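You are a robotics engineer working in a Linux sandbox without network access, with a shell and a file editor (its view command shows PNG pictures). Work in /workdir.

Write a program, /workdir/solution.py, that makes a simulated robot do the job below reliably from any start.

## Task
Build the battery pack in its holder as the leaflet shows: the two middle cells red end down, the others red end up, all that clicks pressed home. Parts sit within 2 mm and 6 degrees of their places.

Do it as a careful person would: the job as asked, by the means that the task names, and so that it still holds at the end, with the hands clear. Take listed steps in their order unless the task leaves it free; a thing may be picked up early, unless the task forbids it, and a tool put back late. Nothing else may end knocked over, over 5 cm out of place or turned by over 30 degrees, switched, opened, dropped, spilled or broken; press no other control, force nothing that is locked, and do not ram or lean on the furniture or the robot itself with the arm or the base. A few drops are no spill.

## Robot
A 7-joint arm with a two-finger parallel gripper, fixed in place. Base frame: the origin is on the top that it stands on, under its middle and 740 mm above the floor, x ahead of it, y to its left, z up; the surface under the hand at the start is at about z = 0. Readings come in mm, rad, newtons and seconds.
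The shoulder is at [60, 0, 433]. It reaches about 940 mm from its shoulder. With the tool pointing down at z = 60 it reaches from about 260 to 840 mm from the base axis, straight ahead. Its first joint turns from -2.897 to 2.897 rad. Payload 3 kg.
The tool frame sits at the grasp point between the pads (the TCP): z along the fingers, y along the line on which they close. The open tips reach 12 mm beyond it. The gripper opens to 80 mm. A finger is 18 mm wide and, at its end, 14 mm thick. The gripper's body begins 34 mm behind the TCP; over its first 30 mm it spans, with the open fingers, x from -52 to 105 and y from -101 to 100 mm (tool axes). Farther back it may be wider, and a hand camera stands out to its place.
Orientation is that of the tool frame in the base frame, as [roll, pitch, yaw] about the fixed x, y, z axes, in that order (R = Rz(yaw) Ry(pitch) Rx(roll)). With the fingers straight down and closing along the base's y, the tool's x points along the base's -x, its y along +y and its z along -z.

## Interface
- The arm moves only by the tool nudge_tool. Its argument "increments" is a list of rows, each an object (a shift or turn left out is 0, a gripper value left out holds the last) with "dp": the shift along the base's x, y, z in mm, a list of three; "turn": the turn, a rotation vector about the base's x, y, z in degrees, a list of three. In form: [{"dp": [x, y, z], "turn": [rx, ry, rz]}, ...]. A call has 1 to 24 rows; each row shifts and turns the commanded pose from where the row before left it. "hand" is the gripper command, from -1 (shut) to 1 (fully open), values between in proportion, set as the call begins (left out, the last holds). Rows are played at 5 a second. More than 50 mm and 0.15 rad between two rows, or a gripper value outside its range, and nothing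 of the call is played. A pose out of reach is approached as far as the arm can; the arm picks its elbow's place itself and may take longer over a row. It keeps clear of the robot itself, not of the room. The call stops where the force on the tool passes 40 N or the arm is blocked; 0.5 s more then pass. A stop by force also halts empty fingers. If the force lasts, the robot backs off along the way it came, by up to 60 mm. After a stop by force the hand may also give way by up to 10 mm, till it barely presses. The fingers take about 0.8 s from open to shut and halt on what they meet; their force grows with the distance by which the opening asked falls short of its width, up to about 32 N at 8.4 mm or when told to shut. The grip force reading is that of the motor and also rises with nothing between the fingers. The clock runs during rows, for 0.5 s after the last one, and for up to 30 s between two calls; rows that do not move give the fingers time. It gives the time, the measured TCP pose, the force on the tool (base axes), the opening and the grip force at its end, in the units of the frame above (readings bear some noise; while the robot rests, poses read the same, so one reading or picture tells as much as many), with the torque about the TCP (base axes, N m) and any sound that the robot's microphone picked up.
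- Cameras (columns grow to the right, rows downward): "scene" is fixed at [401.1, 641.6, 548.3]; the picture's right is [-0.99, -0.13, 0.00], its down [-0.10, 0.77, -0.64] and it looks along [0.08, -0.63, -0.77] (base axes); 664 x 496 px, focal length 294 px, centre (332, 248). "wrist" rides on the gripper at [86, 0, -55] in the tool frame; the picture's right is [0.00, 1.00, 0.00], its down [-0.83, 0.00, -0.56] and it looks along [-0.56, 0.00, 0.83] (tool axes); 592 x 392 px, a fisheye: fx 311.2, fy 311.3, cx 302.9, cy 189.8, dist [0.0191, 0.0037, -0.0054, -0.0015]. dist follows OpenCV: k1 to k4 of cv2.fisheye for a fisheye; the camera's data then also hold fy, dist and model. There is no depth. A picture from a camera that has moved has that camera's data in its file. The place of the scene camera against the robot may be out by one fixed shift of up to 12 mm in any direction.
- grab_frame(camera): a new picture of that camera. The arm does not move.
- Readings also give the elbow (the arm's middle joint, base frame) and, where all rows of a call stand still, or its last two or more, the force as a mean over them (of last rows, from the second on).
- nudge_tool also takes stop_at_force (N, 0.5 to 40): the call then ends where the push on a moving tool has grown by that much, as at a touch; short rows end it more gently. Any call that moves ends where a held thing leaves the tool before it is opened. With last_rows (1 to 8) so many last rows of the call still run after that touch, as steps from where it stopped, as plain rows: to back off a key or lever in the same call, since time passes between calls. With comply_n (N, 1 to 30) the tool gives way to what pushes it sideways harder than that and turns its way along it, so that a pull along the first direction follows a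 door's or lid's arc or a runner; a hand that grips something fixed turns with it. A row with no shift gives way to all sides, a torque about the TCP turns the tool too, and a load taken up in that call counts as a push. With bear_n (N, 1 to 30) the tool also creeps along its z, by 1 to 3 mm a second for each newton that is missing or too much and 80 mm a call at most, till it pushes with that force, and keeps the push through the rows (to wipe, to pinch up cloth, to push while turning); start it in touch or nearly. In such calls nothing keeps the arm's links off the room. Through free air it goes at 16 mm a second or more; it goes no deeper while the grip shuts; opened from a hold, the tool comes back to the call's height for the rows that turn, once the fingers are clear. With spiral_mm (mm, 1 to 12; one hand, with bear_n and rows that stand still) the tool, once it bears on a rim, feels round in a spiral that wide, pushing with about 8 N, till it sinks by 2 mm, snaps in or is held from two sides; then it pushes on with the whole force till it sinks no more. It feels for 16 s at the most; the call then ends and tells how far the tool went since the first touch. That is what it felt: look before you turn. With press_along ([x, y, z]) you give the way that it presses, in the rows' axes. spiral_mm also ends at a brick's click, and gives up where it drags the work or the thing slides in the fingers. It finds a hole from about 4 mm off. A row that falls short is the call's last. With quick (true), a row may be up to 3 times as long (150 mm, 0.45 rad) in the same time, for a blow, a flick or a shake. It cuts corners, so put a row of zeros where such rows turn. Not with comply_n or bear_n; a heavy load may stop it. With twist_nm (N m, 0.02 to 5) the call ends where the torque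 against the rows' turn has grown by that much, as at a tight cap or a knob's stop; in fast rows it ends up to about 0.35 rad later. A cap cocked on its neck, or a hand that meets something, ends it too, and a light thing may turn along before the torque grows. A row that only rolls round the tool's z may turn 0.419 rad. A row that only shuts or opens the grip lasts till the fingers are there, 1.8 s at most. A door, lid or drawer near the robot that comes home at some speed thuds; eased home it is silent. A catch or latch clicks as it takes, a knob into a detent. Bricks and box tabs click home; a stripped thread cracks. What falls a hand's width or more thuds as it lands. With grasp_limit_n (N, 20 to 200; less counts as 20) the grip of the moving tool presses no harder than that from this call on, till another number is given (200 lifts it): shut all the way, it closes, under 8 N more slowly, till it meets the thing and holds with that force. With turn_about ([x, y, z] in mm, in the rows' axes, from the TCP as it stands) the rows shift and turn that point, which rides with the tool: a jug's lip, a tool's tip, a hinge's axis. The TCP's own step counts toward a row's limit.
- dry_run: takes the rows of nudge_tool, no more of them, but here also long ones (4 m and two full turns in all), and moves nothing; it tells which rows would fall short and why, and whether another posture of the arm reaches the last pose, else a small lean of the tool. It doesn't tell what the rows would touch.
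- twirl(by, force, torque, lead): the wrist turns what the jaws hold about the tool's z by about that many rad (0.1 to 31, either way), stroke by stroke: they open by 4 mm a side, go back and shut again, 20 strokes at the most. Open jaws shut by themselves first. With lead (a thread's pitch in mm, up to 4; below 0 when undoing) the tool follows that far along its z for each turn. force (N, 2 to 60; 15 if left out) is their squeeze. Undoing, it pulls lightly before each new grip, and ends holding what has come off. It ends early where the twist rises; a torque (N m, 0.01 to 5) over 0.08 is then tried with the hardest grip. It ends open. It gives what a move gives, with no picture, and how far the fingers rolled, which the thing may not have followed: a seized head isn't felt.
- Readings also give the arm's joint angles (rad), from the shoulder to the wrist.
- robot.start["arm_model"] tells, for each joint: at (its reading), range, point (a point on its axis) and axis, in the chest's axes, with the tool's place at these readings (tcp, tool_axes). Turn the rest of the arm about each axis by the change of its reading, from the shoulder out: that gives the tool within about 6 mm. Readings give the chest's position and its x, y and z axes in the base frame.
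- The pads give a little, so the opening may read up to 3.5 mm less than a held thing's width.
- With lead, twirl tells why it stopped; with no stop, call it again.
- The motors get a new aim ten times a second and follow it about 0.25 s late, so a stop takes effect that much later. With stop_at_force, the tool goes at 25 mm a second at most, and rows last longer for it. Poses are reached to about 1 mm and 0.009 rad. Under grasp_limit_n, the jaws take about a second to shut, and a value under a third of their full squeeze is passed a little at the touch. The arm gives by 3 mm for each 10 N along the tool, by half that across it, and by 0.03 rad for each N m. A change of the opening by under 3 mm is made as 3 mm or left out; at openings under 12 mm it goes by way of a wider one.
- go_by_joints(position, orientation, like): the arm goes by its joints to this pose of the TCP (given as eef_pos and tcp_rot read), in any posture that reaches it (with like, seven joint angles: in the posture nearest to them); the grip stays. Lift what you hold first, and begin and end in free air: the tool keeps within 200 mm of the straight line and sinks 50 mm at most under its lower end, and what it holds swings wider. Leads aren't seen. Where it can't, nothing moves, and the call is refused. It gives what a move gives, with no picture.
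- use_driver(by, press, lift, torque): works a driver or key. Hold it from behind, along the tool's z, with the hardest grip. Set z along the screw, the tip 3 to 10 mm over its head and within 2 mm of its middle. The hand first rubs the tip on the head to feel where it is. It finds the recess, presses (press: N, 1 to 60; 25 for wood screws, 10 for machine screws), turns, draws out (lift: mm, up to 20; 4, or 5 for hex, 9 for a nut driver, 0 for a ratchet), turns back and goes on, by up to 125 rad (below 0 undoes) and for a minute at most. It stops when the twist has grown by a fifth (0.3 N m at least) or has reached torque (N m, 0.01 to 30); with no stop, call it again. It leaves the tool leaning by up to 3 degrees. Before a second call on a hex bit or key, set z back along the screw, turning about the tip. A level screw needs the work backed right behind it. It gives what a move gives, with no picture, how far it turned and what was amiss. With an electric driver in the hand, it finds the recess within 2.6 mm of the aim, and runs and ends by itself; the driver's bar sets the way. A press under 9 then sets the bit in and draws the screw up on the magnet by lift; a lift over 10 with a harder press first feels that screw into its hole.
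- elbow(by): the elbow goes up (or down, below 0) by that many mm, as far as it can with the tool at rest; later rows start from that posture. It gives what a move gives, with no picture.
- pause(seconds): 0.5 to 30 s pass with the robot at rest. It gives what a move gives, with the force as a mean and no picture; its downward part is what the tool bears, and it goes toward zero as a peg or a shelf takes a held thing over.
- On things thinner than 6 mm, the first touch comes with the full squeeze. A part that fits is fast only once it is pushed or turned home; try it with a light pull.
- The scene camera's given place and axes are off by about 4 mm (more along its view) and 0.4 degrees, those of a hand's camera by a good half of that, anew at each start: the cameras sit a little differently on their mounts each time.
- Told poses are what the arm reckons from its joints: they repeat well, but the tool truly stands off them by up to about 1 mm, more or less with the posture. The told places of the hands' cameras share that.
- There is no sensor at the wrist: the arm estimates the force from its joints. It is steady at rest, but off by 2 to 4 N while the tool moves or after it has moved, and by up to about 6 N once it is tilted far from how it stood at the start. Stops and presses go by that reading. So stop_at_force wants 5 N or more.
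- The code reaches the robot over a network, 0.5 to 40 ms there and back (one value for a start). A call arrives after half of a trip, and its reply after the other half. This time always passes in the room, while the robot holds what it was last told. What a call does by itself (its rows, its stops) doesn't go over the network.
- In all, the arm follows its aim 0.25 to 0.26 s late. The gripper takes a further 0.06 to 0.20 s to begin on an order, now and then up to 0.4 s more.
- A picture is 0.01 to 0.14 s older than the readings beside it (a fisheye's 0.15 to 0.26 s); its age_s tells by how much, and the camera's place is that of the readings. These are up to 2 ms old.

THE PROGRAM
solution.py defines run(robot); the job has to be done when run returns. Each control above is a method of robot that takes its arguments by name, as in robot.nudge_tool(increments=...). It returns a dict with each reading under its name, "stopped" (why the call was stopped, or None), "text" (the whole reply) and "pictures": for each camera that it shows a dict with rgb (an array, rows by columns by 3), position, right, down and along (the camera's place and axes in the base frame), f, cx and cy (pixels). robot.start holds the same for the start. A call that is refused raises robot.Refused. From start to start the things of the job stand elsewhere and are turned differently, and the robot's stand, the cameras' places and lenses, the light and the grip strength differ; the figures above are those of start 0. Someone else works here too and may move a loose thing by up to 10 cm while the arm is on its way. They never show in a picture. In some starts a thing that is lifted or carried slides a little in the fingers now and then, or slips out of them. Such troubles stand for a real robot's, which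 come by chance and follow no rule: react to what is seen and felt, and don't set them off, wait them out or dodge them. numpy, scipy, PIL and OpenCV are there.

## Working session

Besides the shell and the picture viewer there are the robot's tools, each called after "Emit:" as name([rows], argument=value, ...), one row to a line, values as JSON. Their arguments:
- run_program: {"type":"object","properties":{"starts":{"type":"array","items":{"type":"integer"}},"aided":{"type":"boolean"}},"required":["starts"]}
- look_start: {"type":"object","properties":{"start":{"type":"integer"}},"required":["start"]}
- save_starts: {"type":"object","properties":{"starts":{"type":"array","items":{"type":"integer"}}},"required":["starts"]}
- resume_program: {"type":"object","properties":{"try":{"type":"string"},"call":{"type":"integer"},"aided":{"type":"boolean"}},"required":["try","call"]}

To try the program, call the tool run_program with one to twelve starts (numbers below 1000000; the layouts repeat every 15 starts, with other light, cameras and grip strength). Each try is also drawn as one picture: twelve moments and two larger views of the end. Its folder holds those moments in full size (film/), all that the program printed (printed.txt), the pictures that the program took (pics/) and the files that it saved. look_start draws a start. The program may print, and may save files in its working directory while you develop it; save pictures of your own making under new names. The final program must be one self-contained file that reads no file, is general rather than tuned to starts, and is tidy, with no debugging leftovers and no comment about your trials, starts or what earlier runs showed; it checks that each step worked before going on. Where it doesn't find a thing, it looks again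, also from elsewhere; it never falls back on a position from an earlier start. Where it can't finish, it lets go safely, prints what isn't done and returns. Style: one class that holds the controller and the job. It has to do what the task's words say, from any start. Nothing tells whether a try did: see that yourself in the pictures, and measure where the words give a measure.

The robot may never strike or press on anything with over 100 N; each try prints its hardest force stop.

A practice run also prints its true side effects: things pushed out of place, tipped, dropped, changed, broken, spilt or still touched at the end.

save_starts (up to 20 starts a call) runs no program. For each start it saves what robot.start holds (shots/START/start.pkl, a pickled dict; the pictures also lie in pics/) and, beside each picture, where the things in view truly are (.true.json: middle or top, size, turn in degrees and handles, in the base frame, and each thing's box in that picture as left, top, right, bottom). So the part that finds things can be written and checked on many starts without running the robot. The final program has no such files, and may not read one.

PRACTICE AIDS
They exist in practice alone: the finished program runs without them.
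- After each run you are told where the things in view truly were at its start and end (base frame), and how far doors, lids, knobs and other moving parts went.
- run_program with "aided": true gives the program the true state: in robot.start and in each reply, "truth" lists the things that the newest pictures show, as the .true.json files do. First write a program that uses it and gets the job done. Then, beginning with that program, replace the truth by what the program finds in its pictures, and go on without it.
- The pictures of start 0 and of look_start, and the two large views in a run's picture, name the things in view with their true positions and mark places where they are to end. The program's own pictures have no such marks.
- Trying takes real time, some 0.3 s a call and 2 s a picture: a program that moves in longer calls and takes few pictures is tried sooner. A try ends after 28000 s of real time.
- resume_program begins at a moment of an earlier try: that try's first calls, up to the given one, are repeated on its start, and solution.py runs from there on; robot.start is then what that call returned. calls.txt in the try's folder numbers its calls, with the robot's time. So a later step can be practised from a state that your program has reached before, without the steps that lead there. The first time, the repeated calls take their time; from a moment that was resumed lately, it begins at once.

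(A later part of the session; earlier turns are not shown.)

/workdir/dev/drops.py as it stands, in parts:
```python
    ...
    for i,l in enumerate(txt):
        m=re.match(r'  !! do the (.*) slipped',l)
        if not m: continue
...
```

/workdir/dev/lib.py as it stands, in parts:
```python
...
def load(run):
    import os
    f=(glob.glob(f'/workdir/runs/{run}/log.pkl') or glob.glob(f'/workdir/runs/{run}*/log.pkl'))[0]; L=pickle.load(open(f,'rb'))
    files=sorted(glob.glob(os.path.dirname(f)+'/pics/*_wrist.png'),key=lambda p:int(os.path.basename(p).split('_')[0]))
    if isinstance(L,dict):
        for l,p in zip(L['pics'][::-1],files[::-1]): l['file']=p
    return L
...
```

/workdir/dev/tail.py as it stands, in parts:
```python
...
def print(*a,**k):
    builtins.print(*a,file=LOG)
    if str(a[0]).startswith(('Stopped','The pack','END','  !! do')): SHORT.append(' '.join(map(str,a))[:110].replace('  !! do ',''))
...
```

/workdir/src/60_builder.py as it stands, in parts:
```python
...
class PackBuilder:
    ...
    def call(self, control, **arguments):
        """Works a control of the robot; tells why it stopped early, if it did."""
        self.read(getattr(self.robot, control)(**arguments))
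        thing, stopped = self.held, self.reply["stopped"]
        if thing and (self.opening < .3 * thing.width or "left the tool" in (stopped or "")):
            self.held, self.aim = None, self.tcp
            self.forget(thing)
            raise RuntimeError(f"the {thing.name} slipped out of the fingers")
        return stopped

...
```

Emit:
run_program(starts=[91,92,93,94,95,96,97,98,99,102,103,104], aided=true)

```text
start 91: the program ran to its end; ended at 1581 s after 1150 calls; force stops 0; side effects: none; picture: runs/036_start91/film.png
truly, at the start (base frame, mm): pack foot middle [628.0, -116.0, 6.0], turned 77.0 degrees; lower cell spacer middle [725.0, 196.0, 10.0], turned 10.0 degrees; lithium cell middle [236.0, 83.0, 37.0], turned 47.0 degrees; lithium cell middle [271.0, 254.0, 33.0], turned 156.0 degrees; lithium cell middle [282.0, 97.0, 37.0], turned -17.0 degrees; lithium cell middle [267.0, 146.0, 37.0], turned -7.0 degrees; lithium cell middle [423.0, -80.0, 33.0], turned -41.0 degrees; lithium cell middle [467.0, 173.0, 33.0], turned 16.0 degrees; upper cell spacer middle [877.0, 122.0, 7.0], turned -14.0 degrees; wide bus plate middle [512.0, -116.0, 8.0], turned -157.0 degrees; narrow bus plate middle [797.0, -28.0, 8.0], turned -49.0 degrees; insulating plate middle [225.0, -3.0, 18.0], turned -1.0 degrees; protection board middle [468.0, 59.0, 21.0], turned 170.0 degrees; red fuse middle [587.0, -13.0, 3.0], turned -18.0 degrees; charge indicator middle [393.0, 267.0, 7.0], turned 112.0 degrees; pack sleeve middle [567.0, 174.0, 28.0], turned -39.0 degrees
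truly, at the end (base frame, mm): pack foot middle [500.0, 55.0, 15.0], turned -180.0 degrees; pack sleeve middle [500.0, 55.0, 58.0], turned -180.0 degrees; pack lid middle [500.0, 55.0, 106.0], turned 0.0 degrees; dust cap middle [500.0, 55.0, 122.0], turned 42.0 degrees; parts board middle [284.0, -5.0, 8.0], turned -1.0 degrees; cell board middle [274.0, 122.0, 8.0], turned 17.0 degrees; leaflet middle [503.0, 402.0, 133.0], turned 1.0 degrees
The pack is built. | END calls 1150 real 1990 wait 1339 sim 1580

start 92: the program ran to its end; ended at 1466 s after 1073 calls; force stops 0; side effects: none; picture: runs/036_start92/film.png
truly, at the start (base frame, mm): pack foot middle [475.0, -2.0, 6.0], turned 173.0 degrees; lower cell spacer middle [212.0, -45.0, 10.0], turned 36.0 degrees; lithium cell middle [905.0, -96.0, 33.0], turned -93.0 degrees; lithium cell middle [802.0, -189.0, 37.0], turned -167.0 degrees; lithium cell middle [754.0, -136.0, 37.0], turned 145.0 degrees; lithium cell middle [753.0, -301.0, 33.0], turned 80.0 degrees; lithium cell middle [643.0, -120.0, 33.0], turned -35.0 degrees; lithium cell middle [546.0, -284.0, 33.0], turned 165.0 degrees; upper cell spacer middle [95.0, -221.0, 7.0], turned -82.0 degrees; wide bus plate middle [694.0, -283.0, 8.0], turned -175.0 degrees; narrow bus plate middle [203.0, -282.0, 8.0], turned 156.0 degrees; insulating plate middle [811.0, -47.0, 18.0], turned 168.0 degrees; protection board middle [855.0, -249.0, 5.0], turned 72.0 degrees; red fuse middle [596.0, -212.0, 3.0], turned 159.0 degrees; charge indicator middle [406.0, -100.0, 7.0], turned 53.0 degrees; pack sleeve middle [349.0, 36.0, 28.0], turned -126.0 degrees
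truly, at the end (base frame, mm): pack foot middle [550.0, -105.0, 15.0], turned 0.0 degrees; pack sleeve middle [550.0, -105.0, 58.0], turned 0.0 degrees; pack lid middle [550.0, -105.0, 106.0], turned -180.0 degrees; dust cap middle [550.0, -105.0, 122.0], turned -34.0 degrees; cell board middle [754.0, -162.0, 8.0], turned 179.0 degrees; parts board middle [753.0, -35.0, 8.0], turned 168.0 degrees; leaflet middle [523.0, -443.0, 133.0], turned -178.0 degrees
The pack is built. | END calls 1073 real 1883 wait 1289 sim 1466

start 93: the program ran to its end; ended at 1661 s after 1203 calls; force stops 0; side effects: none; picture: runs/036_start93/film.png
truly, at the start (base frame, mm): pack foot middle [430.0, 286.0, 6.0], turned 76.0 degrees; lower cell spacer middle [322.0, 363.0, 10.0], turned -170.0 degrees; lithium cell middle [885.0, 101.0, 33.0], turned -148.0 degrees; lithium cell middle [677.0, -32.0, 33.0], turned -98.0 degrees; lithium cell middle [659.0, 151.0, 33.0], turned 43.0 degrees; lithium cell middle [745.0, 104.0, 37.0], turned 156.0 degrees; lithium cell middle [566.0, 87.0, 33.0], turned 50.0 degrees; lithium cell middle [609.0, 68.0, 33.0], turned -77.0 degrees; upper cell spacer middle [175.0, 334.0, 7.0], turned 15.0 degrees; wide bus plate middle [572.0, 342.0, 8.0], turned -149.0 degrees; narrow bus plate middle [316.0, 207.0, 8.0], turned -70.0 degrees; insulating plate middle [812.0, 287.0, 18.0], turned -168.0 degrees; protection board middle [414.0, 288.0, 15.0], turned -148.0 degrees; red fuse middle [454.0, 68.0, 14.0], turned -54.0 degrees; charge indicator middle [569.0, 42.0, 7.0], turned 65.0 degrees; pack sleeve middle [231.0, 36.0, 28.0], turned -98.0 degrees
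truly, at the end (base frame, mm): pack foot middle [550.0, 196.0, 15.0], turned 0.0 degrees; pack sleeve middle [550.0, 196.0, 58.0], turned -180.0 degrees; pack lid middle [550.0, 196.0, 106.0], turned 0.0 degrees; dust cap middle [550.0, 196.0, 122.0], turned 109.0 degrees; cell board middle [745.0, 130.0, 8.0], turned -180.0 degrees; parts board middle [754.0, 275.0, 8.0], turned -168.0 degrees; leaflet middle [419.0, -126.0, 133.0], turned 180.0 degrees
The pack is built. | END calls 1203 real 2237 wait 1541 sim 1661

start 94: the program ran to its end; ended at 1457 s after 1061 calls; force stops 0; side effects: none; picture: runs/036_start94/film.png
truly, at the start (base frame, mm): pack foot middle [434.0, 328.0, 6.0], turned -145.0 degrees; lower cell spacer middle [567.0, 360.0, 10.0], turned -24.0 degrees; lithium cell middle [830.0, 144.0, 37.0], turned -168.0 degrees; lithium cell middle [688.0, 37.0, 33.0], turned -83.0 degrees; lithium cell middle [785.0, 159.0, 37.0], turned 129.0 degrees; lithium cell middle [602.0, 28.0, 33.0], turned -172.0 degrees; lithium cell middle [454.0, 215.0, 33.0], turned 156.0 degrees; lithium cell middle [645.0, 81.0, 33.0], turned -94.0 degrees; upper cell spacer middle [164.0, 329.0, 7.0], turned 25.0 degrees; wide bus plate middle [376.0, 193.0, 8.0], turned 158.0 degrees; narrow bus plate middle [290.0, 39.0, 8.0], turned -31.0 degrees; insulating plate middle [811.0, 289.0, 18.0], turned 153.0 degrees; protection board middle [550.0, 99.0, 5.0], turned -72.0 degrees; red fuse middle [543.0, 289.0, 3.0], turned -36.0 degrees; charge indicator middle [594.0, 265.0, 7.0], turned 118.0 degrees; pack sleeve middle [282.0, 297.0, 28.0], turned 115.0 degrees
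truly, at the end (base frame, mm): pack foot middle [550.0, 195.0, 15.0], turned -180.0 degrees; pack sleeve middle [550.0, 195.0, 58.0], turned 0.0 degrees; pack lid middle [550.0, 195.0, 106.0], turned -180.0 degrees; dust cap middle [550.0, 195.0, 122.0], turned -47.0 degrees; cell board middle [777.0, 134.0, 8.0], turned 163.0 degrees; leaflet middle [557.0, -108.0, 133.0], turned 179.0 degrees; parts board middle [758.0, 316.0, 8.0], turned 153.0 degrees
The pack is built. | END calls 1061 real 1893 wait 1263 sim 1457

start 95: the program ran to its end; ended at 1945 s after 1378 calls; force stops 0; side effects: none; picture: runs/036_start95/film.png
truly, at the start (base frame, mm): pack foot middle [680.0, -171.0, 6.0], turned 169.0 degrees; lower cell spacer middle [413.0, -155.0, 10.0], turned -54.0 degrees; lithium cell middle [761.0, -466.0, 33.0], turned -99.0 degrees; lithium cell middle [499.0, -453.0, 33.0], turned -106.0 degrees; lithium cell middle [647.0, -313.0, 33.0], turned 130.0 degrees; lithium cell middle [549.0, -530.0, 33.0], turned -129.0 degrees; lithium cell middle [581.0, -196.0, 33.0], turned 107.0 degrees; lithium cell middle [383.0, -267.0, 33.0], turned -73.0 degrees; upper cell spacer middle [283.0, 95.0, 7.0], turned 139.0 degrees; wide bus plate middle [231.0, -140.0, 8.0], turned -46.0 degrees; narrow bus plate middle [539.0, -88.0, 8.0], turned 18.0 degrees; insulating plate middle [815.0, -352.0, 18.0], turned 135.0 degrees; protection board middle [464.0, -357.0, 5.0], turned 16.0 degrees; red fuse middle [468.0, -226.0, 13.0], turned 113.0 degrees; pack sleeve middle [272.0, -58.0, 28.0], turned 155.0 degrees; pack lid middle [443.0, -19.0, 16.0], turned 62.0 degrees
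truly, at the end (base frame, mm): pack foot middle [527.0, -251.0, 15.0], turned 135.0 degrees; pack sleeve middle [527.0, -251.0, 58.0], turned -45.0 degrees; pack lid middle [527.0, -251.0, 106.0], turned -45.0 degrees; dust cap middle [527.0, -251.0, 122.0], turned 93.0 degrees; cell board middle [619.0, -435.0, 8.0], turned 135.0 degrees; parts board middle [774.0, -310.0, 8.0], turned 135.0 degrees; leaflet middle [261.0, -459.0, 133.0], turned 130.0 degrees
The pack is built. | END calls 1378 real 2316 wait 1582 sim 1945

start 96: the program ran to its end; ended at 1740 s after 1231 calls; force stops 0; side effects: none; picture: runs/036_start96/film.png
truly, at the start (base frame, mm): pack foot middle [651.0, -42.0, 6.0], turned -30.0 degrees; lower cell spacer middle [548.0, -99.0, 10.0], turned -27.0 degrees; lithium cell middle [292.0, -136.0, 33.0], turned 109.0 degrees; lithium cell middle [209.0, 245.0, 33.0], turned 30.0 degrees; lithium cell middle [332.0, -131.0, 33.0], turned -62.0 degrees; lithium cell middle [325.0, 228.0, 33.0], turned 109.0 degrees; lithium cell middle [451.0, -76.0, 33.0], turned 8.0 degrees; lithium cell middle [394.0, 223.0, 33.0], turned -82.0 degrees; upper cell spacer middle [878.0, 153.0, 7.0], turned -142.0 degrees; wide bus plate middle [560.0, 168.0, 8.0], turned 62.0 degrees; narrow bus plate middle [464.0, 141.0, 8.0], turned 16.0 degrees; insulating plate middle [228.0, -7.0, 18.0], turned 3.0 degrees; protection board middle [580.0, 204.0, 6.0], turned -117.0 degrees; red fuse middle [647.0, -61.0, 11.0], turned 60.0 degrees; charge indicator middle [195.0, 95.0, 7.0], turned 41.0 degrees; pack sleeve middle [876.0, -45.0, 28.0], turned -176.0 degrees
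truly, at the end (base frame, mm): pack foot middle [500.0, 55.0, 15.0], turned 180.0 degrees; pack sleeve middle [500.0, 55.0, 58.0], turned 0.0 degrees; pack lid middle [500.0, 55.0, 106.0], turned 0.0 degrees; dust cap middle [500.0, 55.0, 122.0], turned 118.0 degrees; cell board middle [305.0, 120.0, 8.0], turned 0.0 degrees; parts board middle [287.0, -3.0, 8.0], turned 3.0 degrees; leaflet middle [429.0, 394.0, 133.0], turned 6.0 degrees
The pack is built. | END calls 1231 real 2268 wait 1553 sim 1740

start 97: the program ran to its end; ended at 1754 s after 1278 calls; force stops 1, the hardest at 40 N; side effects: none; picture: runs/036_start97/film.png
truly, at the start (base frame, mm): pack foot middle [550.0, 51.0, 6.0], turned -93.0 degrees; lower cell spacer middle [242.0, 16.0, 10.0], turned -53.0 degrees; lithium cell middle [818.0, -131.0, 33.0], turned -51.0 degrees; lithium cell middle [907.0, -96.0, 33.0], turned 129.0 degrees; lithium cell middle [707.0, -160.0, 37.0], turned 140.0 degrees; lithium cell middle [701.0, -212.0, 37.0], turned 150.0 degrees; lithium cell middle [542.0, -239.0, 33.0], turned -124.0 degrees; lithium cell middle [738.0, -284.0, 33.0], turned 61.0 degrees; upper cell spacer middle [137.0, -205.0, 7.0], turned 50.0 degrees; wide bus plate middle [439.0, -194.0, 8.0], turned 114.0 degrees; narrow bus plate middle [442.0, 45.0, 8.0], turned -46.0 degrees; insulating plate middle [809.0, -40.0, 18.0], turned -180.0 degrees; protection board middle [579.0, 39.0, 16.0], turned -169.0 degrees; red fuse middle [551.0, -145.0, 13.0], turned -93.0 degrees; charge indicator middle [452.0, -47.0, 7.0], turned 103.0 degrees; pack sleeve middle [260.0, -154.0, 28.0], turned -174.0 degrees
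truly, at the end (base frame, mm): pack foot middle [550.0, -105.0, 15.0], turned -180.0 degrees; pack sleeve middle [550.0, -105.0, 58.0], turned 0.0 degrees; pack lid middle [550.0, -105.0, 106.0], turned -180.0 degrees; dust cap middle [550.0, -105.0, 122.0], turned -103.0 degrees; cell board middle [704.0, -186.0, 8.0], turned 174.0 degrees; parts board middle [750.0, -40.0, 8.0], turned -180.0 degrees; leaflet middle [590.0, -439.0, 133.0], turned -173.0 degrees
The pack is built. | END calls 1278 real 2281 wait 1575 sim 1754

start 98: the program ran to its end; ended at 1560 s after 1106 calls; force stops 0; side effects: none; picture: runs/036_start98/film.png
truly, at the start (base frame, mm): pack foot middle [598.0, -502.0, 6.0], turned 97.0 degrees; lower cell spacer middle [776.0, -327.0, 10.0], turned 63.0 degrees; lithium cell middle [272.0, -121.0, 33.0], turned -15.0 degrees; lithium cell middle [405.0, -6.0, 33.0], turned -127.0 degrees; lithium cell middle [315.0, -104.0, 37.0], turned -77.0 degrees; lithium cell middle [350.0, -66.0, 37.0], turned -67.0 degrees; lithium cell middle [328.0, -414.0, 33.0], turned 50.0 degrees; lithium cell middle [486.0, -141.0, 33.0], turned 151.0 degrees; upper cell spacer middle [400.0, -432.0, 7.0], turned -133.0 degrees; wide bus plate middle [539.0, -286.0, 8.0], turned 17.0 degrees; narrow bus plate middle [419.0, -176.0, 8.0], turned -19.0 degrees; insulating plate middle [199.0, -142.0, 18.0], turned -45.0 degrees; protection board middle [348.0, -266.0, 13.0], turned -110.0 degrees; red fuse middle [290.0, -325.0, 3.0], turned -71.0 degrees; charge indicator middle [507.0, -449.0, 7.0], turned -99.0 degrees; pack sleeve middle [700.0, -553.0, 28.0], turned 35.0 degrees
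truly, at the end (base frame, mm): pack foot middle [428.0, -279.0, 15.0], turned -45.0 degrees; pack sleeve middle [428.0, -279.0, 58.0], turned -45.0 degrees; pack lid middle [428.0, -279.0, 106.0], turned 135.0 degrees; dust cap middle [428.0, -279.0, 122.0], turned -162.0 degrees; parts board middle [240.0, -184.0, 8.0], turned -45.0 degrees; cell board middle [333.0, -85.0, 8.0], turned -43.0 degrees; leaflet middle [555.0, 38.0, 133.0], turned -44.0 degrees
The pack is built. | END calls 1106 real 2188 wait 1516 sim 1560

start 99: the program ran to its end; ended at 1816 s after 1292 calls; force stops 0; side effects: none; picture: runs/036_start99/film.png
truly, at the start (base frame, mm): pack foot middle [442.0, 72.0, 6.0], turned -66.0 degrees; lower cell spacer middle [372.0, -34.0, 10.0], turned 16.0 degrees; lithium cell middle [695.0, -423.0, 33.0], turned -12.0 degrees; lithium cell middle [585.0, -573.0, 33.0], turned -150.0 degrees; lithium cell middle [594.0, -293.0, 33.0], turned -153.0 degrees; lithium cell middle [480.0, -396.0, 33.0], turned -74.0 degrees; lithium cell middle [511.0, -145.0, 33.0], turned 24.0 degrees; lithium cell middle [433.0, -320.0, 33.0], turned 35.0 degrees; upper cell spacer middle [284.0, 108.0, 7.0], turned -45.0 degrees; wide bus plate middle [247.0, -65.0, 8.0], turned 26.0 degrees; narrow bus plate middle [182.0, -34.0, 8.0], turned 142.0 degrees; insulating plate middle [774.0, -280.0, 18.0], turned 127.0 degrees; protection board middle [589.0, -154.0, 5.0], turned -54.0 degrees; red fuse middle [517.0, -264.0, 13.0], turned -89.0 degrees; charge indicator middle [381.0, -249.0, 7.0], turned -163.0 degrees; pack sleeve middle [317.0, -153.0, 28.0], turned -113.0 degrees
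truly, at the end (base frame, mm): pack foot middle [527.0, -251.0, 15.0], turned -45.0 degrees; pack sleeve middle [527.0, -251.0, 58.0], turned -45.0 degrees; pack lid middle [527.0, -251.0, 106.0], turned 135.0 degrees; dust cap middle [527.0, -251.0, 122.0], turned 110.0 degrees; cell board middle [626.0, -436.0, 8.0], turned 133.0 degrees; parts board middle [738.0, -233.0, 8.0], turned 127.0 degrees; leaflet middle [307.0, -433.0, 133.0], turned 140.0 degrees
The pack is built. | END calls 1292 real 2475 wait 1747 sim 1816

start 102: the program ran to its end; ended at 1616 s after 1180 calls; force stops 0; side effects: none; picture: runs/036_start102/film.png
truly, at the start (base frame, mm): pack foot middle [339.0, -22.0, 6.0], turned 49.0 degrees; lower cell spacer middle [615.0, -124.0, 10.0], turned -129.0 degrees; lithium cell middle [631.0, -566.0, 33.0], turned -160.0 degrees; lithium cell middle [699.0, -527.0, 33.0], turned 34.0 degrees; lithium cell middle [645.0, -249.0, 33.0], turned 50.0 degrees; lithium cell middle [531.0, -367.0, 33.0], turned 104.0 degrees; lithium cell middle [647.0, -191.0, 33.0], turned 166.0 degrees; lithium cell middle [490.0, -399.0, 33.0], turned 27.0 degrees; upper cell spacer middle [271.0, 99.0, 7.0], turned -54.0 degrees; wide bus plate middle [209.0, -97.0, 8.0], turned 89.0 degrees; narrow bus plate middle [442.0, -102.0, 8.0], turned -137.0 degrees; insulating plate middle [762.0, -414.0, 18.0], turned 136.0 degrees; protection board middle [567.0, -286.0, 19.0], turned -26.0 degrees; red fuse middle [761.0, -251.0, 3.0], turned -44.0 degrees; charge indicator middle [552.0, -160.0, 7.0], turned -103.0 degrees; pack sleeve middle [494.0, -41.0, 28.0], turned 147.0 degrees
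truly, at the end (base frame, mm): pack foot middle [527.0, -251.0, 15.0], turned -45.0 degrees; pack sleeve middle [527.0, -251.0, 58.0], turned 135.0 degrees; pack lid middle [527.0, -251.0, 106.0], turned 135.0 degrees; dust cap middle [527.0, -251.0, 122.0], turned -30.0 degrees; cell board middle [619.0, -435.0, 8.0], turned 135.0 degrees; parts board middle [720.0, -372.0, 8.0], turned 136.0 degrees; leaflet middle [312.0, -511.0, 133.0], turned 151.0 degrees
The pack is built. | END calls 1180 real 2062 wait 1430 sim 1616

start 103: the program ran to its end; ended at 1900 s after 1358 calls; force stops 0; side effects: none; picture: runs/036_start103/film.png
truly, at the start (base frame, mm): pack foot middle [651.0, -582.0, 6.0], turned -151.0 degrees; lower cell spacer middle [546.0, -628.0, 10.0], turned -138.0 degrees; lithium cell middle [270.0, -122.0, 33.0], turned 81.0 degrees; lithium cell middle [335.0, 72.0, 33.0], turned 30.0 degrees; lithium cell middle [318.0, -114.0, 37.0], turned -79.0 degrees; lithium cell middle [381.0, -23.0, 33.0], turned -35.0 degrees; lithium cell middle [349.0, -439.0, 33.0], turned -127.0 degrees; lithium cell middle [491.0, -228.0, 33.0], turned -3.0 degrees; upper cell spacer middle [474.0, -424.0, 7.0], turned -122.0 degrees; wide bus plate middle [401.0, -386.0, 8.0], turned -95.0 degrees; narrow bus plate middle [711.0, -301.0, 8.0], turned 4.0 degrees; insulating plate middle [216.0, -172.0, 18.0], turned -58.0 degrees; protection board middle [517.0, -298.0, 10.0], turned 67.0 degrees; red fuse middle [333.0, -284.0, 6.0], turned 5.0 degrees; charge indicator middle [475.0, -117.0, 7.0], turned 147.0 degrees; pack sleeve middle [659.0, -429.0, 28.0], turned 152.0 degrees
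truly, at the end (base frame, mm): pack foot middle [428.0, -279.0, 15.0], turned 135.0 degrees; pack sleeve middle [428.0, -279.0, 58.0], turned 134.0 degrees; pack lid middle [428.0, -279.0, 106.0], turned -45.0 degrees; dust cap middle [428.0, -279.0, 122.0], turned -107.0 degrees; parts board middle [247.0, -222.0, 8.0], turned -58.0 degrees; cell board middle [336.0, -95.0, 8.0], turned -45.0 degrees; leaflet middle [695.0, -88.0, 133.0], turned -46.0 degrees
The pack is built. | END calls 1358 real 2448 wait 1637 sim 1900

start 104: the program ran to its end; ended at 1744 s after 1235 calls; force stops 0; side effects: none; picture: runs/036_start104/film.png
truly, at the start (base frame, mm): pack foot middle [257.0, 150.0, 6.0], turned 177.0 degrees; lower cell spacer middle [373.0, 181.0, 10.0], turned -134.0 degrees; lithium cell middle [867.0, 135.0, 33.0], turned -170.0 degrees; lithium cell middle [827.0, 26.0, 33.0], turned -145.0 degrees; lithium cell middle [734.0, 153.0, 37.0], turned 151.0 degrees; lithium cell middle [772.0, 9.0, 33.0], turned 162.0 degrees; lithium cell middle [613.0, 126.0, 33.0], turned 125.0 degrees; lithium cell middle [681.0, 28.0, 33.0], turned -82.0 degrees; upper cell spacer middle [391.0, 314.0, 7.0], turned -78.0 degrees; wide bus plate middle [457.0, 208.0, 8.0], turned 81.0 degrees; narrow bus plate middle [490.0, 72.0, 8.0], turned -24.0 degrees; insulating plate middle [839.0, 257.0, 18.0], turned 175.0 degrees; protection board middle [595.0, 59.0, 5.0], turned 164.0 degrees; red fuse middle [584.0, 294.0, 3.0], turned 168.0 degrees; charge indicator middle [700.0, 370.0, 7.0], turned 158.0 degrees; pack sleeve middle [284.0, 47.0, 28.0], turned -108.0 degrees
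truly, at the end (base frame, mm): pack foot middle [550.0, 196.0, 15.0], turned -180.0 degrees; pack sleeve middle [550.0, 196.0, 58.0], turned 180.0 degrees; pack lid middle [550.0, 196.0, 106.0], turned 0.0 degrees; dust cap middle [550.0, 196.0, 122.0], turned -179.0 degrees; cell board middle [736.0, 128.0, 8.0], turned -175.0 degrees; parts board middle [781.0, 262.0, 8.0], turned 175.0 degrees; leaflet middle [562.0, -133.0, 133.0], turned -175.0 degrees
The pack is built. | END calls 1235 real 2337 wait 1576 sim 1744
```

```bash
cd /workdir; for d in runs/036_start*; do echo "== $d $(tail -1 $d/log.txt)"; grep "!! do\|!! uncover\|!! find_holder\|VALUE\|REFUSED\|40 N\|survey@" $d/log.txt | cut -c1-110 | sed 's/!! do the//; s/ out of the fingers//' | head -24 | tr -s ' ' | tr '\n' ';'; echo; done
```

```text
== runs/036_start102 END calls 1180 real 2062 wait 1430 sim 1616
 survey@38 missing [] [222s]; cell slipped; cell slipped;
== runs/036_start103 END calls 1358 real 2448 wait 1637 sim 1900
 survey@37 missing [] [222s]; cell slipped; cell slipped; cell slipped; sleeve slipped; sleeve slipped;
== runs/036_start104 END calls 1235 real 2337 wait 1576 sim 1744
 survey@37 missing [] [211s]; foot slipped; fingers missed the lower spacer; cell slipped; sleeve slipped;
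== runs/036_start91 END calls 1150 real 1990 wait 1339 sim 1580
 survey@37 missing [] [215s]; foot slipped; cell slipped;
== runs/036_start92 END calls 1073 real 1883 wait 1289 sim 1466
 survey@39 missing [] [210s]; lower spacer is no longer where it was;
== runs/036_start93 END calls 1203 real 2237 wait 1541 sim 1661
 survey@37 missing ['cap'] [233s]; survey@158 missing [] [4s]; cell slipped; narrow bus plate slipped; fuse slipped;
== runs/036_start94 END calls 1061 real 1893 wait 1263 sim 1457
 survey@37 missing [] [235s]; lower spacer is no longer where it was;
== runs/036_start95 END calls 1378 real 2316 wait 1582 sim 1945
 survey@39 missing [] [236s]; fingers missed the foot; cell slipped; sleeve slipped; sleeve slipped;
== runs/036_start96 END calls 1231 real 2268 wait 1553 sim 1740
 survey@37 missing [] [216s]; foot is no longer where it was; fingers missed the indicator;
== runs/036_start97 END calls 1278 real 2281 wait 1575 sim 1754
 survey@37 missing ['foot'] [235s]; survey@84 missing [] [61s]; fingers missed the upper spacer; fuse slipped;
== runs/036_start98 END calls 1106 real 2188 wait 1516 sim 1560
 survey@38 missing [] [238s];
== runs/036_start99 END calls 1292 real 2475 wait 1747 sim 1816
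 survey@38 missing [] [238s]; foot slipped; foot slipped; cell slipped; fuse slipped;
```

```bash
cd /workdir; grep -n -B8 -A6 "force on\|passed 40\|stopped by force\|40 N\|blocked" runs/036_start97/log.txt | cut -c1-200 | head -60; cat > dev/verify.py <<'E'
import pickle,sys,glob,numpy as np
from numpy.linalg import inv,norm
for d in sorted(glob.glob('/workdir/runs/%s_start*'%sys.argv[1])):
    L=pickle.load(open(d+'/log.pkl','rb')); H=[t['T'] for t in L['end']['things'] if t['name']=='holder'][0]
    n0=[int(l.split()[5]) for l in open(d+'/log.txt') if l.startswith('=== do 15')]
    if not n0: continue
    P=[p for p in L['pics'] if p['n']<=n0[0] and p['truth']][-3:]; tr={}
    for p in P:
        for u in p['truth']:
            c=(inv(H)@np.r_[u['centre'],1])[:3]
            if norm(c[:2])<45: tr[u['name'],round(c[0]/11),round(c[1]/12)]=(c,u['tilt'],(u['yaw']-np.degrees(np.arctan2(H[1,0],H[0,0]))+90)%360-90)
    heard=[str(r.get('heard')) for n,name,k,r in L['calls'] if name!='grab_frame' and r.get('heard')]
    print(d[-8:],'snaps',sum(h.count('snap') for h in heard),'pops',sum(h.count('pop') for h in heard),'maxF %.0f'%max(norm(r['ft_force']) for n,name,k,r in L['calls'] if 'ft_force' in r),
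      'cells',''.join({0:'u',180:'D'}.get(round(v[1]/10)*10,'?') for k,v in sorted(tr.items()) if 'lithium' in k[0]),
      ' '.join('%s(%.0f,%.0f,%.0f;%.0f)'%(k[0][:3],*v[0],v[2]) for k,v in tr.items() if 'lithium' not in k[0]))
E
timeout 300 python dev/verify.py 036
```

```text
127-    line_up@633 base [ 1.2 -0.9 -0.1]
128-    sink@635 True [-1.2 -0.1 13. ] F [0.  3.7 3.2]
129-    inspect@643 [ 0.3  0.1 -0.2] [0.3 0.1 0. ]  d=[ 0.2 -1.1  1.2] yaw 128.0 tilt 0
130-=== do 8 upper spacer call 643 t 904
131-  locate@643 upper spacer c=[ 137.4 -206.5    7.7] up=[-0. -0.  1.] yaw 49.8 truth d=[ 0.4 -1.5  0.7] yaw 50.0 tilt 0 [4s]
132-  plan_insertion@656 w 68 gap 6 tcp(part) [ 0.   0.  15.4] tilt 0 cam -0 -> [ 550. -106.   73.] up [-0.  0.  1.] 
133-  plan_insertion@656 w 50 gap 6 tcp(part) [ 0.  -0.  15.4] tilt 0 cam -0 -> [ 550. -106.   73.] up [-0.  0.  1.] 
134-  plan_shift@656 w 50 gap 6 tcp(part) [-2.3  0.  15.6] tilt 15 cam +15 -> [ 374. -282.    1.] up [-0. -0.  1.] 
135:      667 nudge_tool {'hand': -1.0} [ 135.1 -208.4   16.2] F [1.6 2.3 0. ] w 49.9 stopped in row 1: the force on the tool  
136-  !! pick the fingers missed the upper spacer
137-  !! do the fingers missed the upper spacer
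138-=== do 8 upper spacer call 670 t 944
139-  locate@670 upper spacer c=[ 136.8 -206.1    7.7] up=[-0. -0.  1.] yaw 49.9 truth d=[-0.2 -1.1  0.7] yaw 50.0 tilt 0 [8s]
140-  plan_insertion@681 w 50 gap 6 tcp(part) [ 0.  -0.  15.4] tilt 0 cam -0 -> [ 550. -106.   73.] up [-0.  0.  1.] 
141-  plan_insertion@681 w 50 gap 6 tcp(part) [-0.   0.  15.4] tilt 0 cam -0 -> [ 550. -106.   73.] up [-0.  0.  1.] 
start102 snaps 5 pops 0 maxF 25 cells uuDDuu pac(-1,-0,15;180) low(0,-1,26;-0) upp(0,-1,79;-0) wid(-10,-0,91;180) nar(22,-0,91;-0) ins(0,1,87;-0) pro(0,1,94;-0) red(-24,1,102;180) cha(7,-0,110;180) cha(5,-0,99;180)
start103 snaps 5 pops 0 maxF 21 cells uuDDuu pac(0,0,15;180) low(0,0,26;-0) upp(1,1,79;-0) wid(-10,0,91;180) nar(23,0,91;-0) ins(2,0,87;-0) pro(2,1,94;-0) red(-22,1,102;-0) cha(6,1,99;180)
start104 snaps 5 pops 0 maxF 21 cells uuDDuu pac(1,-0,15;-0) low(1,-0,26;180) upp(1,-0,79;-0) wid(-10,-0,91;-0) nar(22,-0,91;180) ins(-0,-0,87;-0) pro(-0,-1,94;-1) red(-24,-1,102;180) cha(5,1,109;-0) cha(6,-1,99;-2)
_start91 snaps 5 pops 0 maxF 20 cells uuDDuu pac(0,1,15;180) low(0,1,26;0) upp(0,1,79;-1) wid(-11,1,91;179) nar(21,-0,91;-1) ins(0,1,87;-1) pro(0,1,94;-1) red(-24,1,102;0) cha(5,1,99;-1)
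_start92 snaps 5 pops 0 maxF 16 cells uuDDuu pac(-0,0,15;180) low(-0,-1,26;-0) upp(-0,-1,79;-0) wid(-11,0,91;-0) nar(21,0,91;-0) ins(-1,0,87;-0) pro(-1,0,94;-0) red(-25,0,102;180) cha(4,0,99;180)
_start93 snaps 5 pops 0 maxF 25 cells uuDDuu pac(-0,1,15;180) low(-0,1,26;180) upp(-0,-0,79;-0) wid(-11,1,91;-0) nar(21,-0,91;-0) ins(-0,1,87;-1) pro(-1,-0,94;-1) red(-25,-0,103;180) cha(5,-0,99;180)
_start94 snaps 5 pops 0 maxF 24 cells uuDDuu pac(0,1,15;-0) low(0,-0,26;-0) upp(0,-1,79;-0) wid(-11,1,91;-0) nar(21,0,91;-0) ins(0,0,87;-0) pro(0,-1,94;-0) red(-24,-0,102;180) cha(5,-1,109;181) cha(6,-1,99;180)
_start95 snaps 5 pops 0 maxF 19 cells uuDDuu pac(0,-1,15;0) low(0,-1,26;180) upp(0,-1,79;0) wid(-11,-1,91;180) nar(21,-0,91;180) ins(0,-1,87;0) pro(0,-1,94;-1) red(-24,-1,102;180) cha(6,-1,99;-1)
_start96 snaps 5 pops 0 maxF 20 cells uuDDuu pac(0,0,15;180) low(0,0,26;180) upp(0,0,79;0) wid(-11,0,91;0) nar(21,0,91;0) ins(-1,0,87;0) pro(0,0,94;0) red(-24,0,102;0) cha(5,0,109;180) cha(6,0,99;180)
_start97 snaps 5 pops 0 maxF 22 cells uuDDuu pac(0,-2,14;0) low(0,-2,25;0) upp(0,-2,78;0) wid(-11,-2,90;0) nar(21,-2,90;0) ins(-1,-2,86;0) pro(-1,-2,93;0) red(-25,-2,101;180) cha(4,-2,98;0)
_start98 snaps 5 pops 0 maxF 22 cells uuDDuu pac(0,-0,15;-0) low(1,1,26;180) upp(1,0,79;-0) wid(-9,1,91;-0) nar(23,1,91;-0) ins(1,0,87;-0) pro(3,0,94;1) red(-22,1,102;-0) cha(8,1,99;1)
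_start99 snaps 5 pops 0 maxF 18 cells uuDDuu pac(-0,-0,15;180) low(-0,-0,26;-0) upp(-0,-0,79;-0) wid(-11,1,91;-0) nar(21,-0,91;180) ins(-1,1,87;-0) pro(-1,1,94;-0) red(-25,1,102;180) cha(5,1,99;-0)
```

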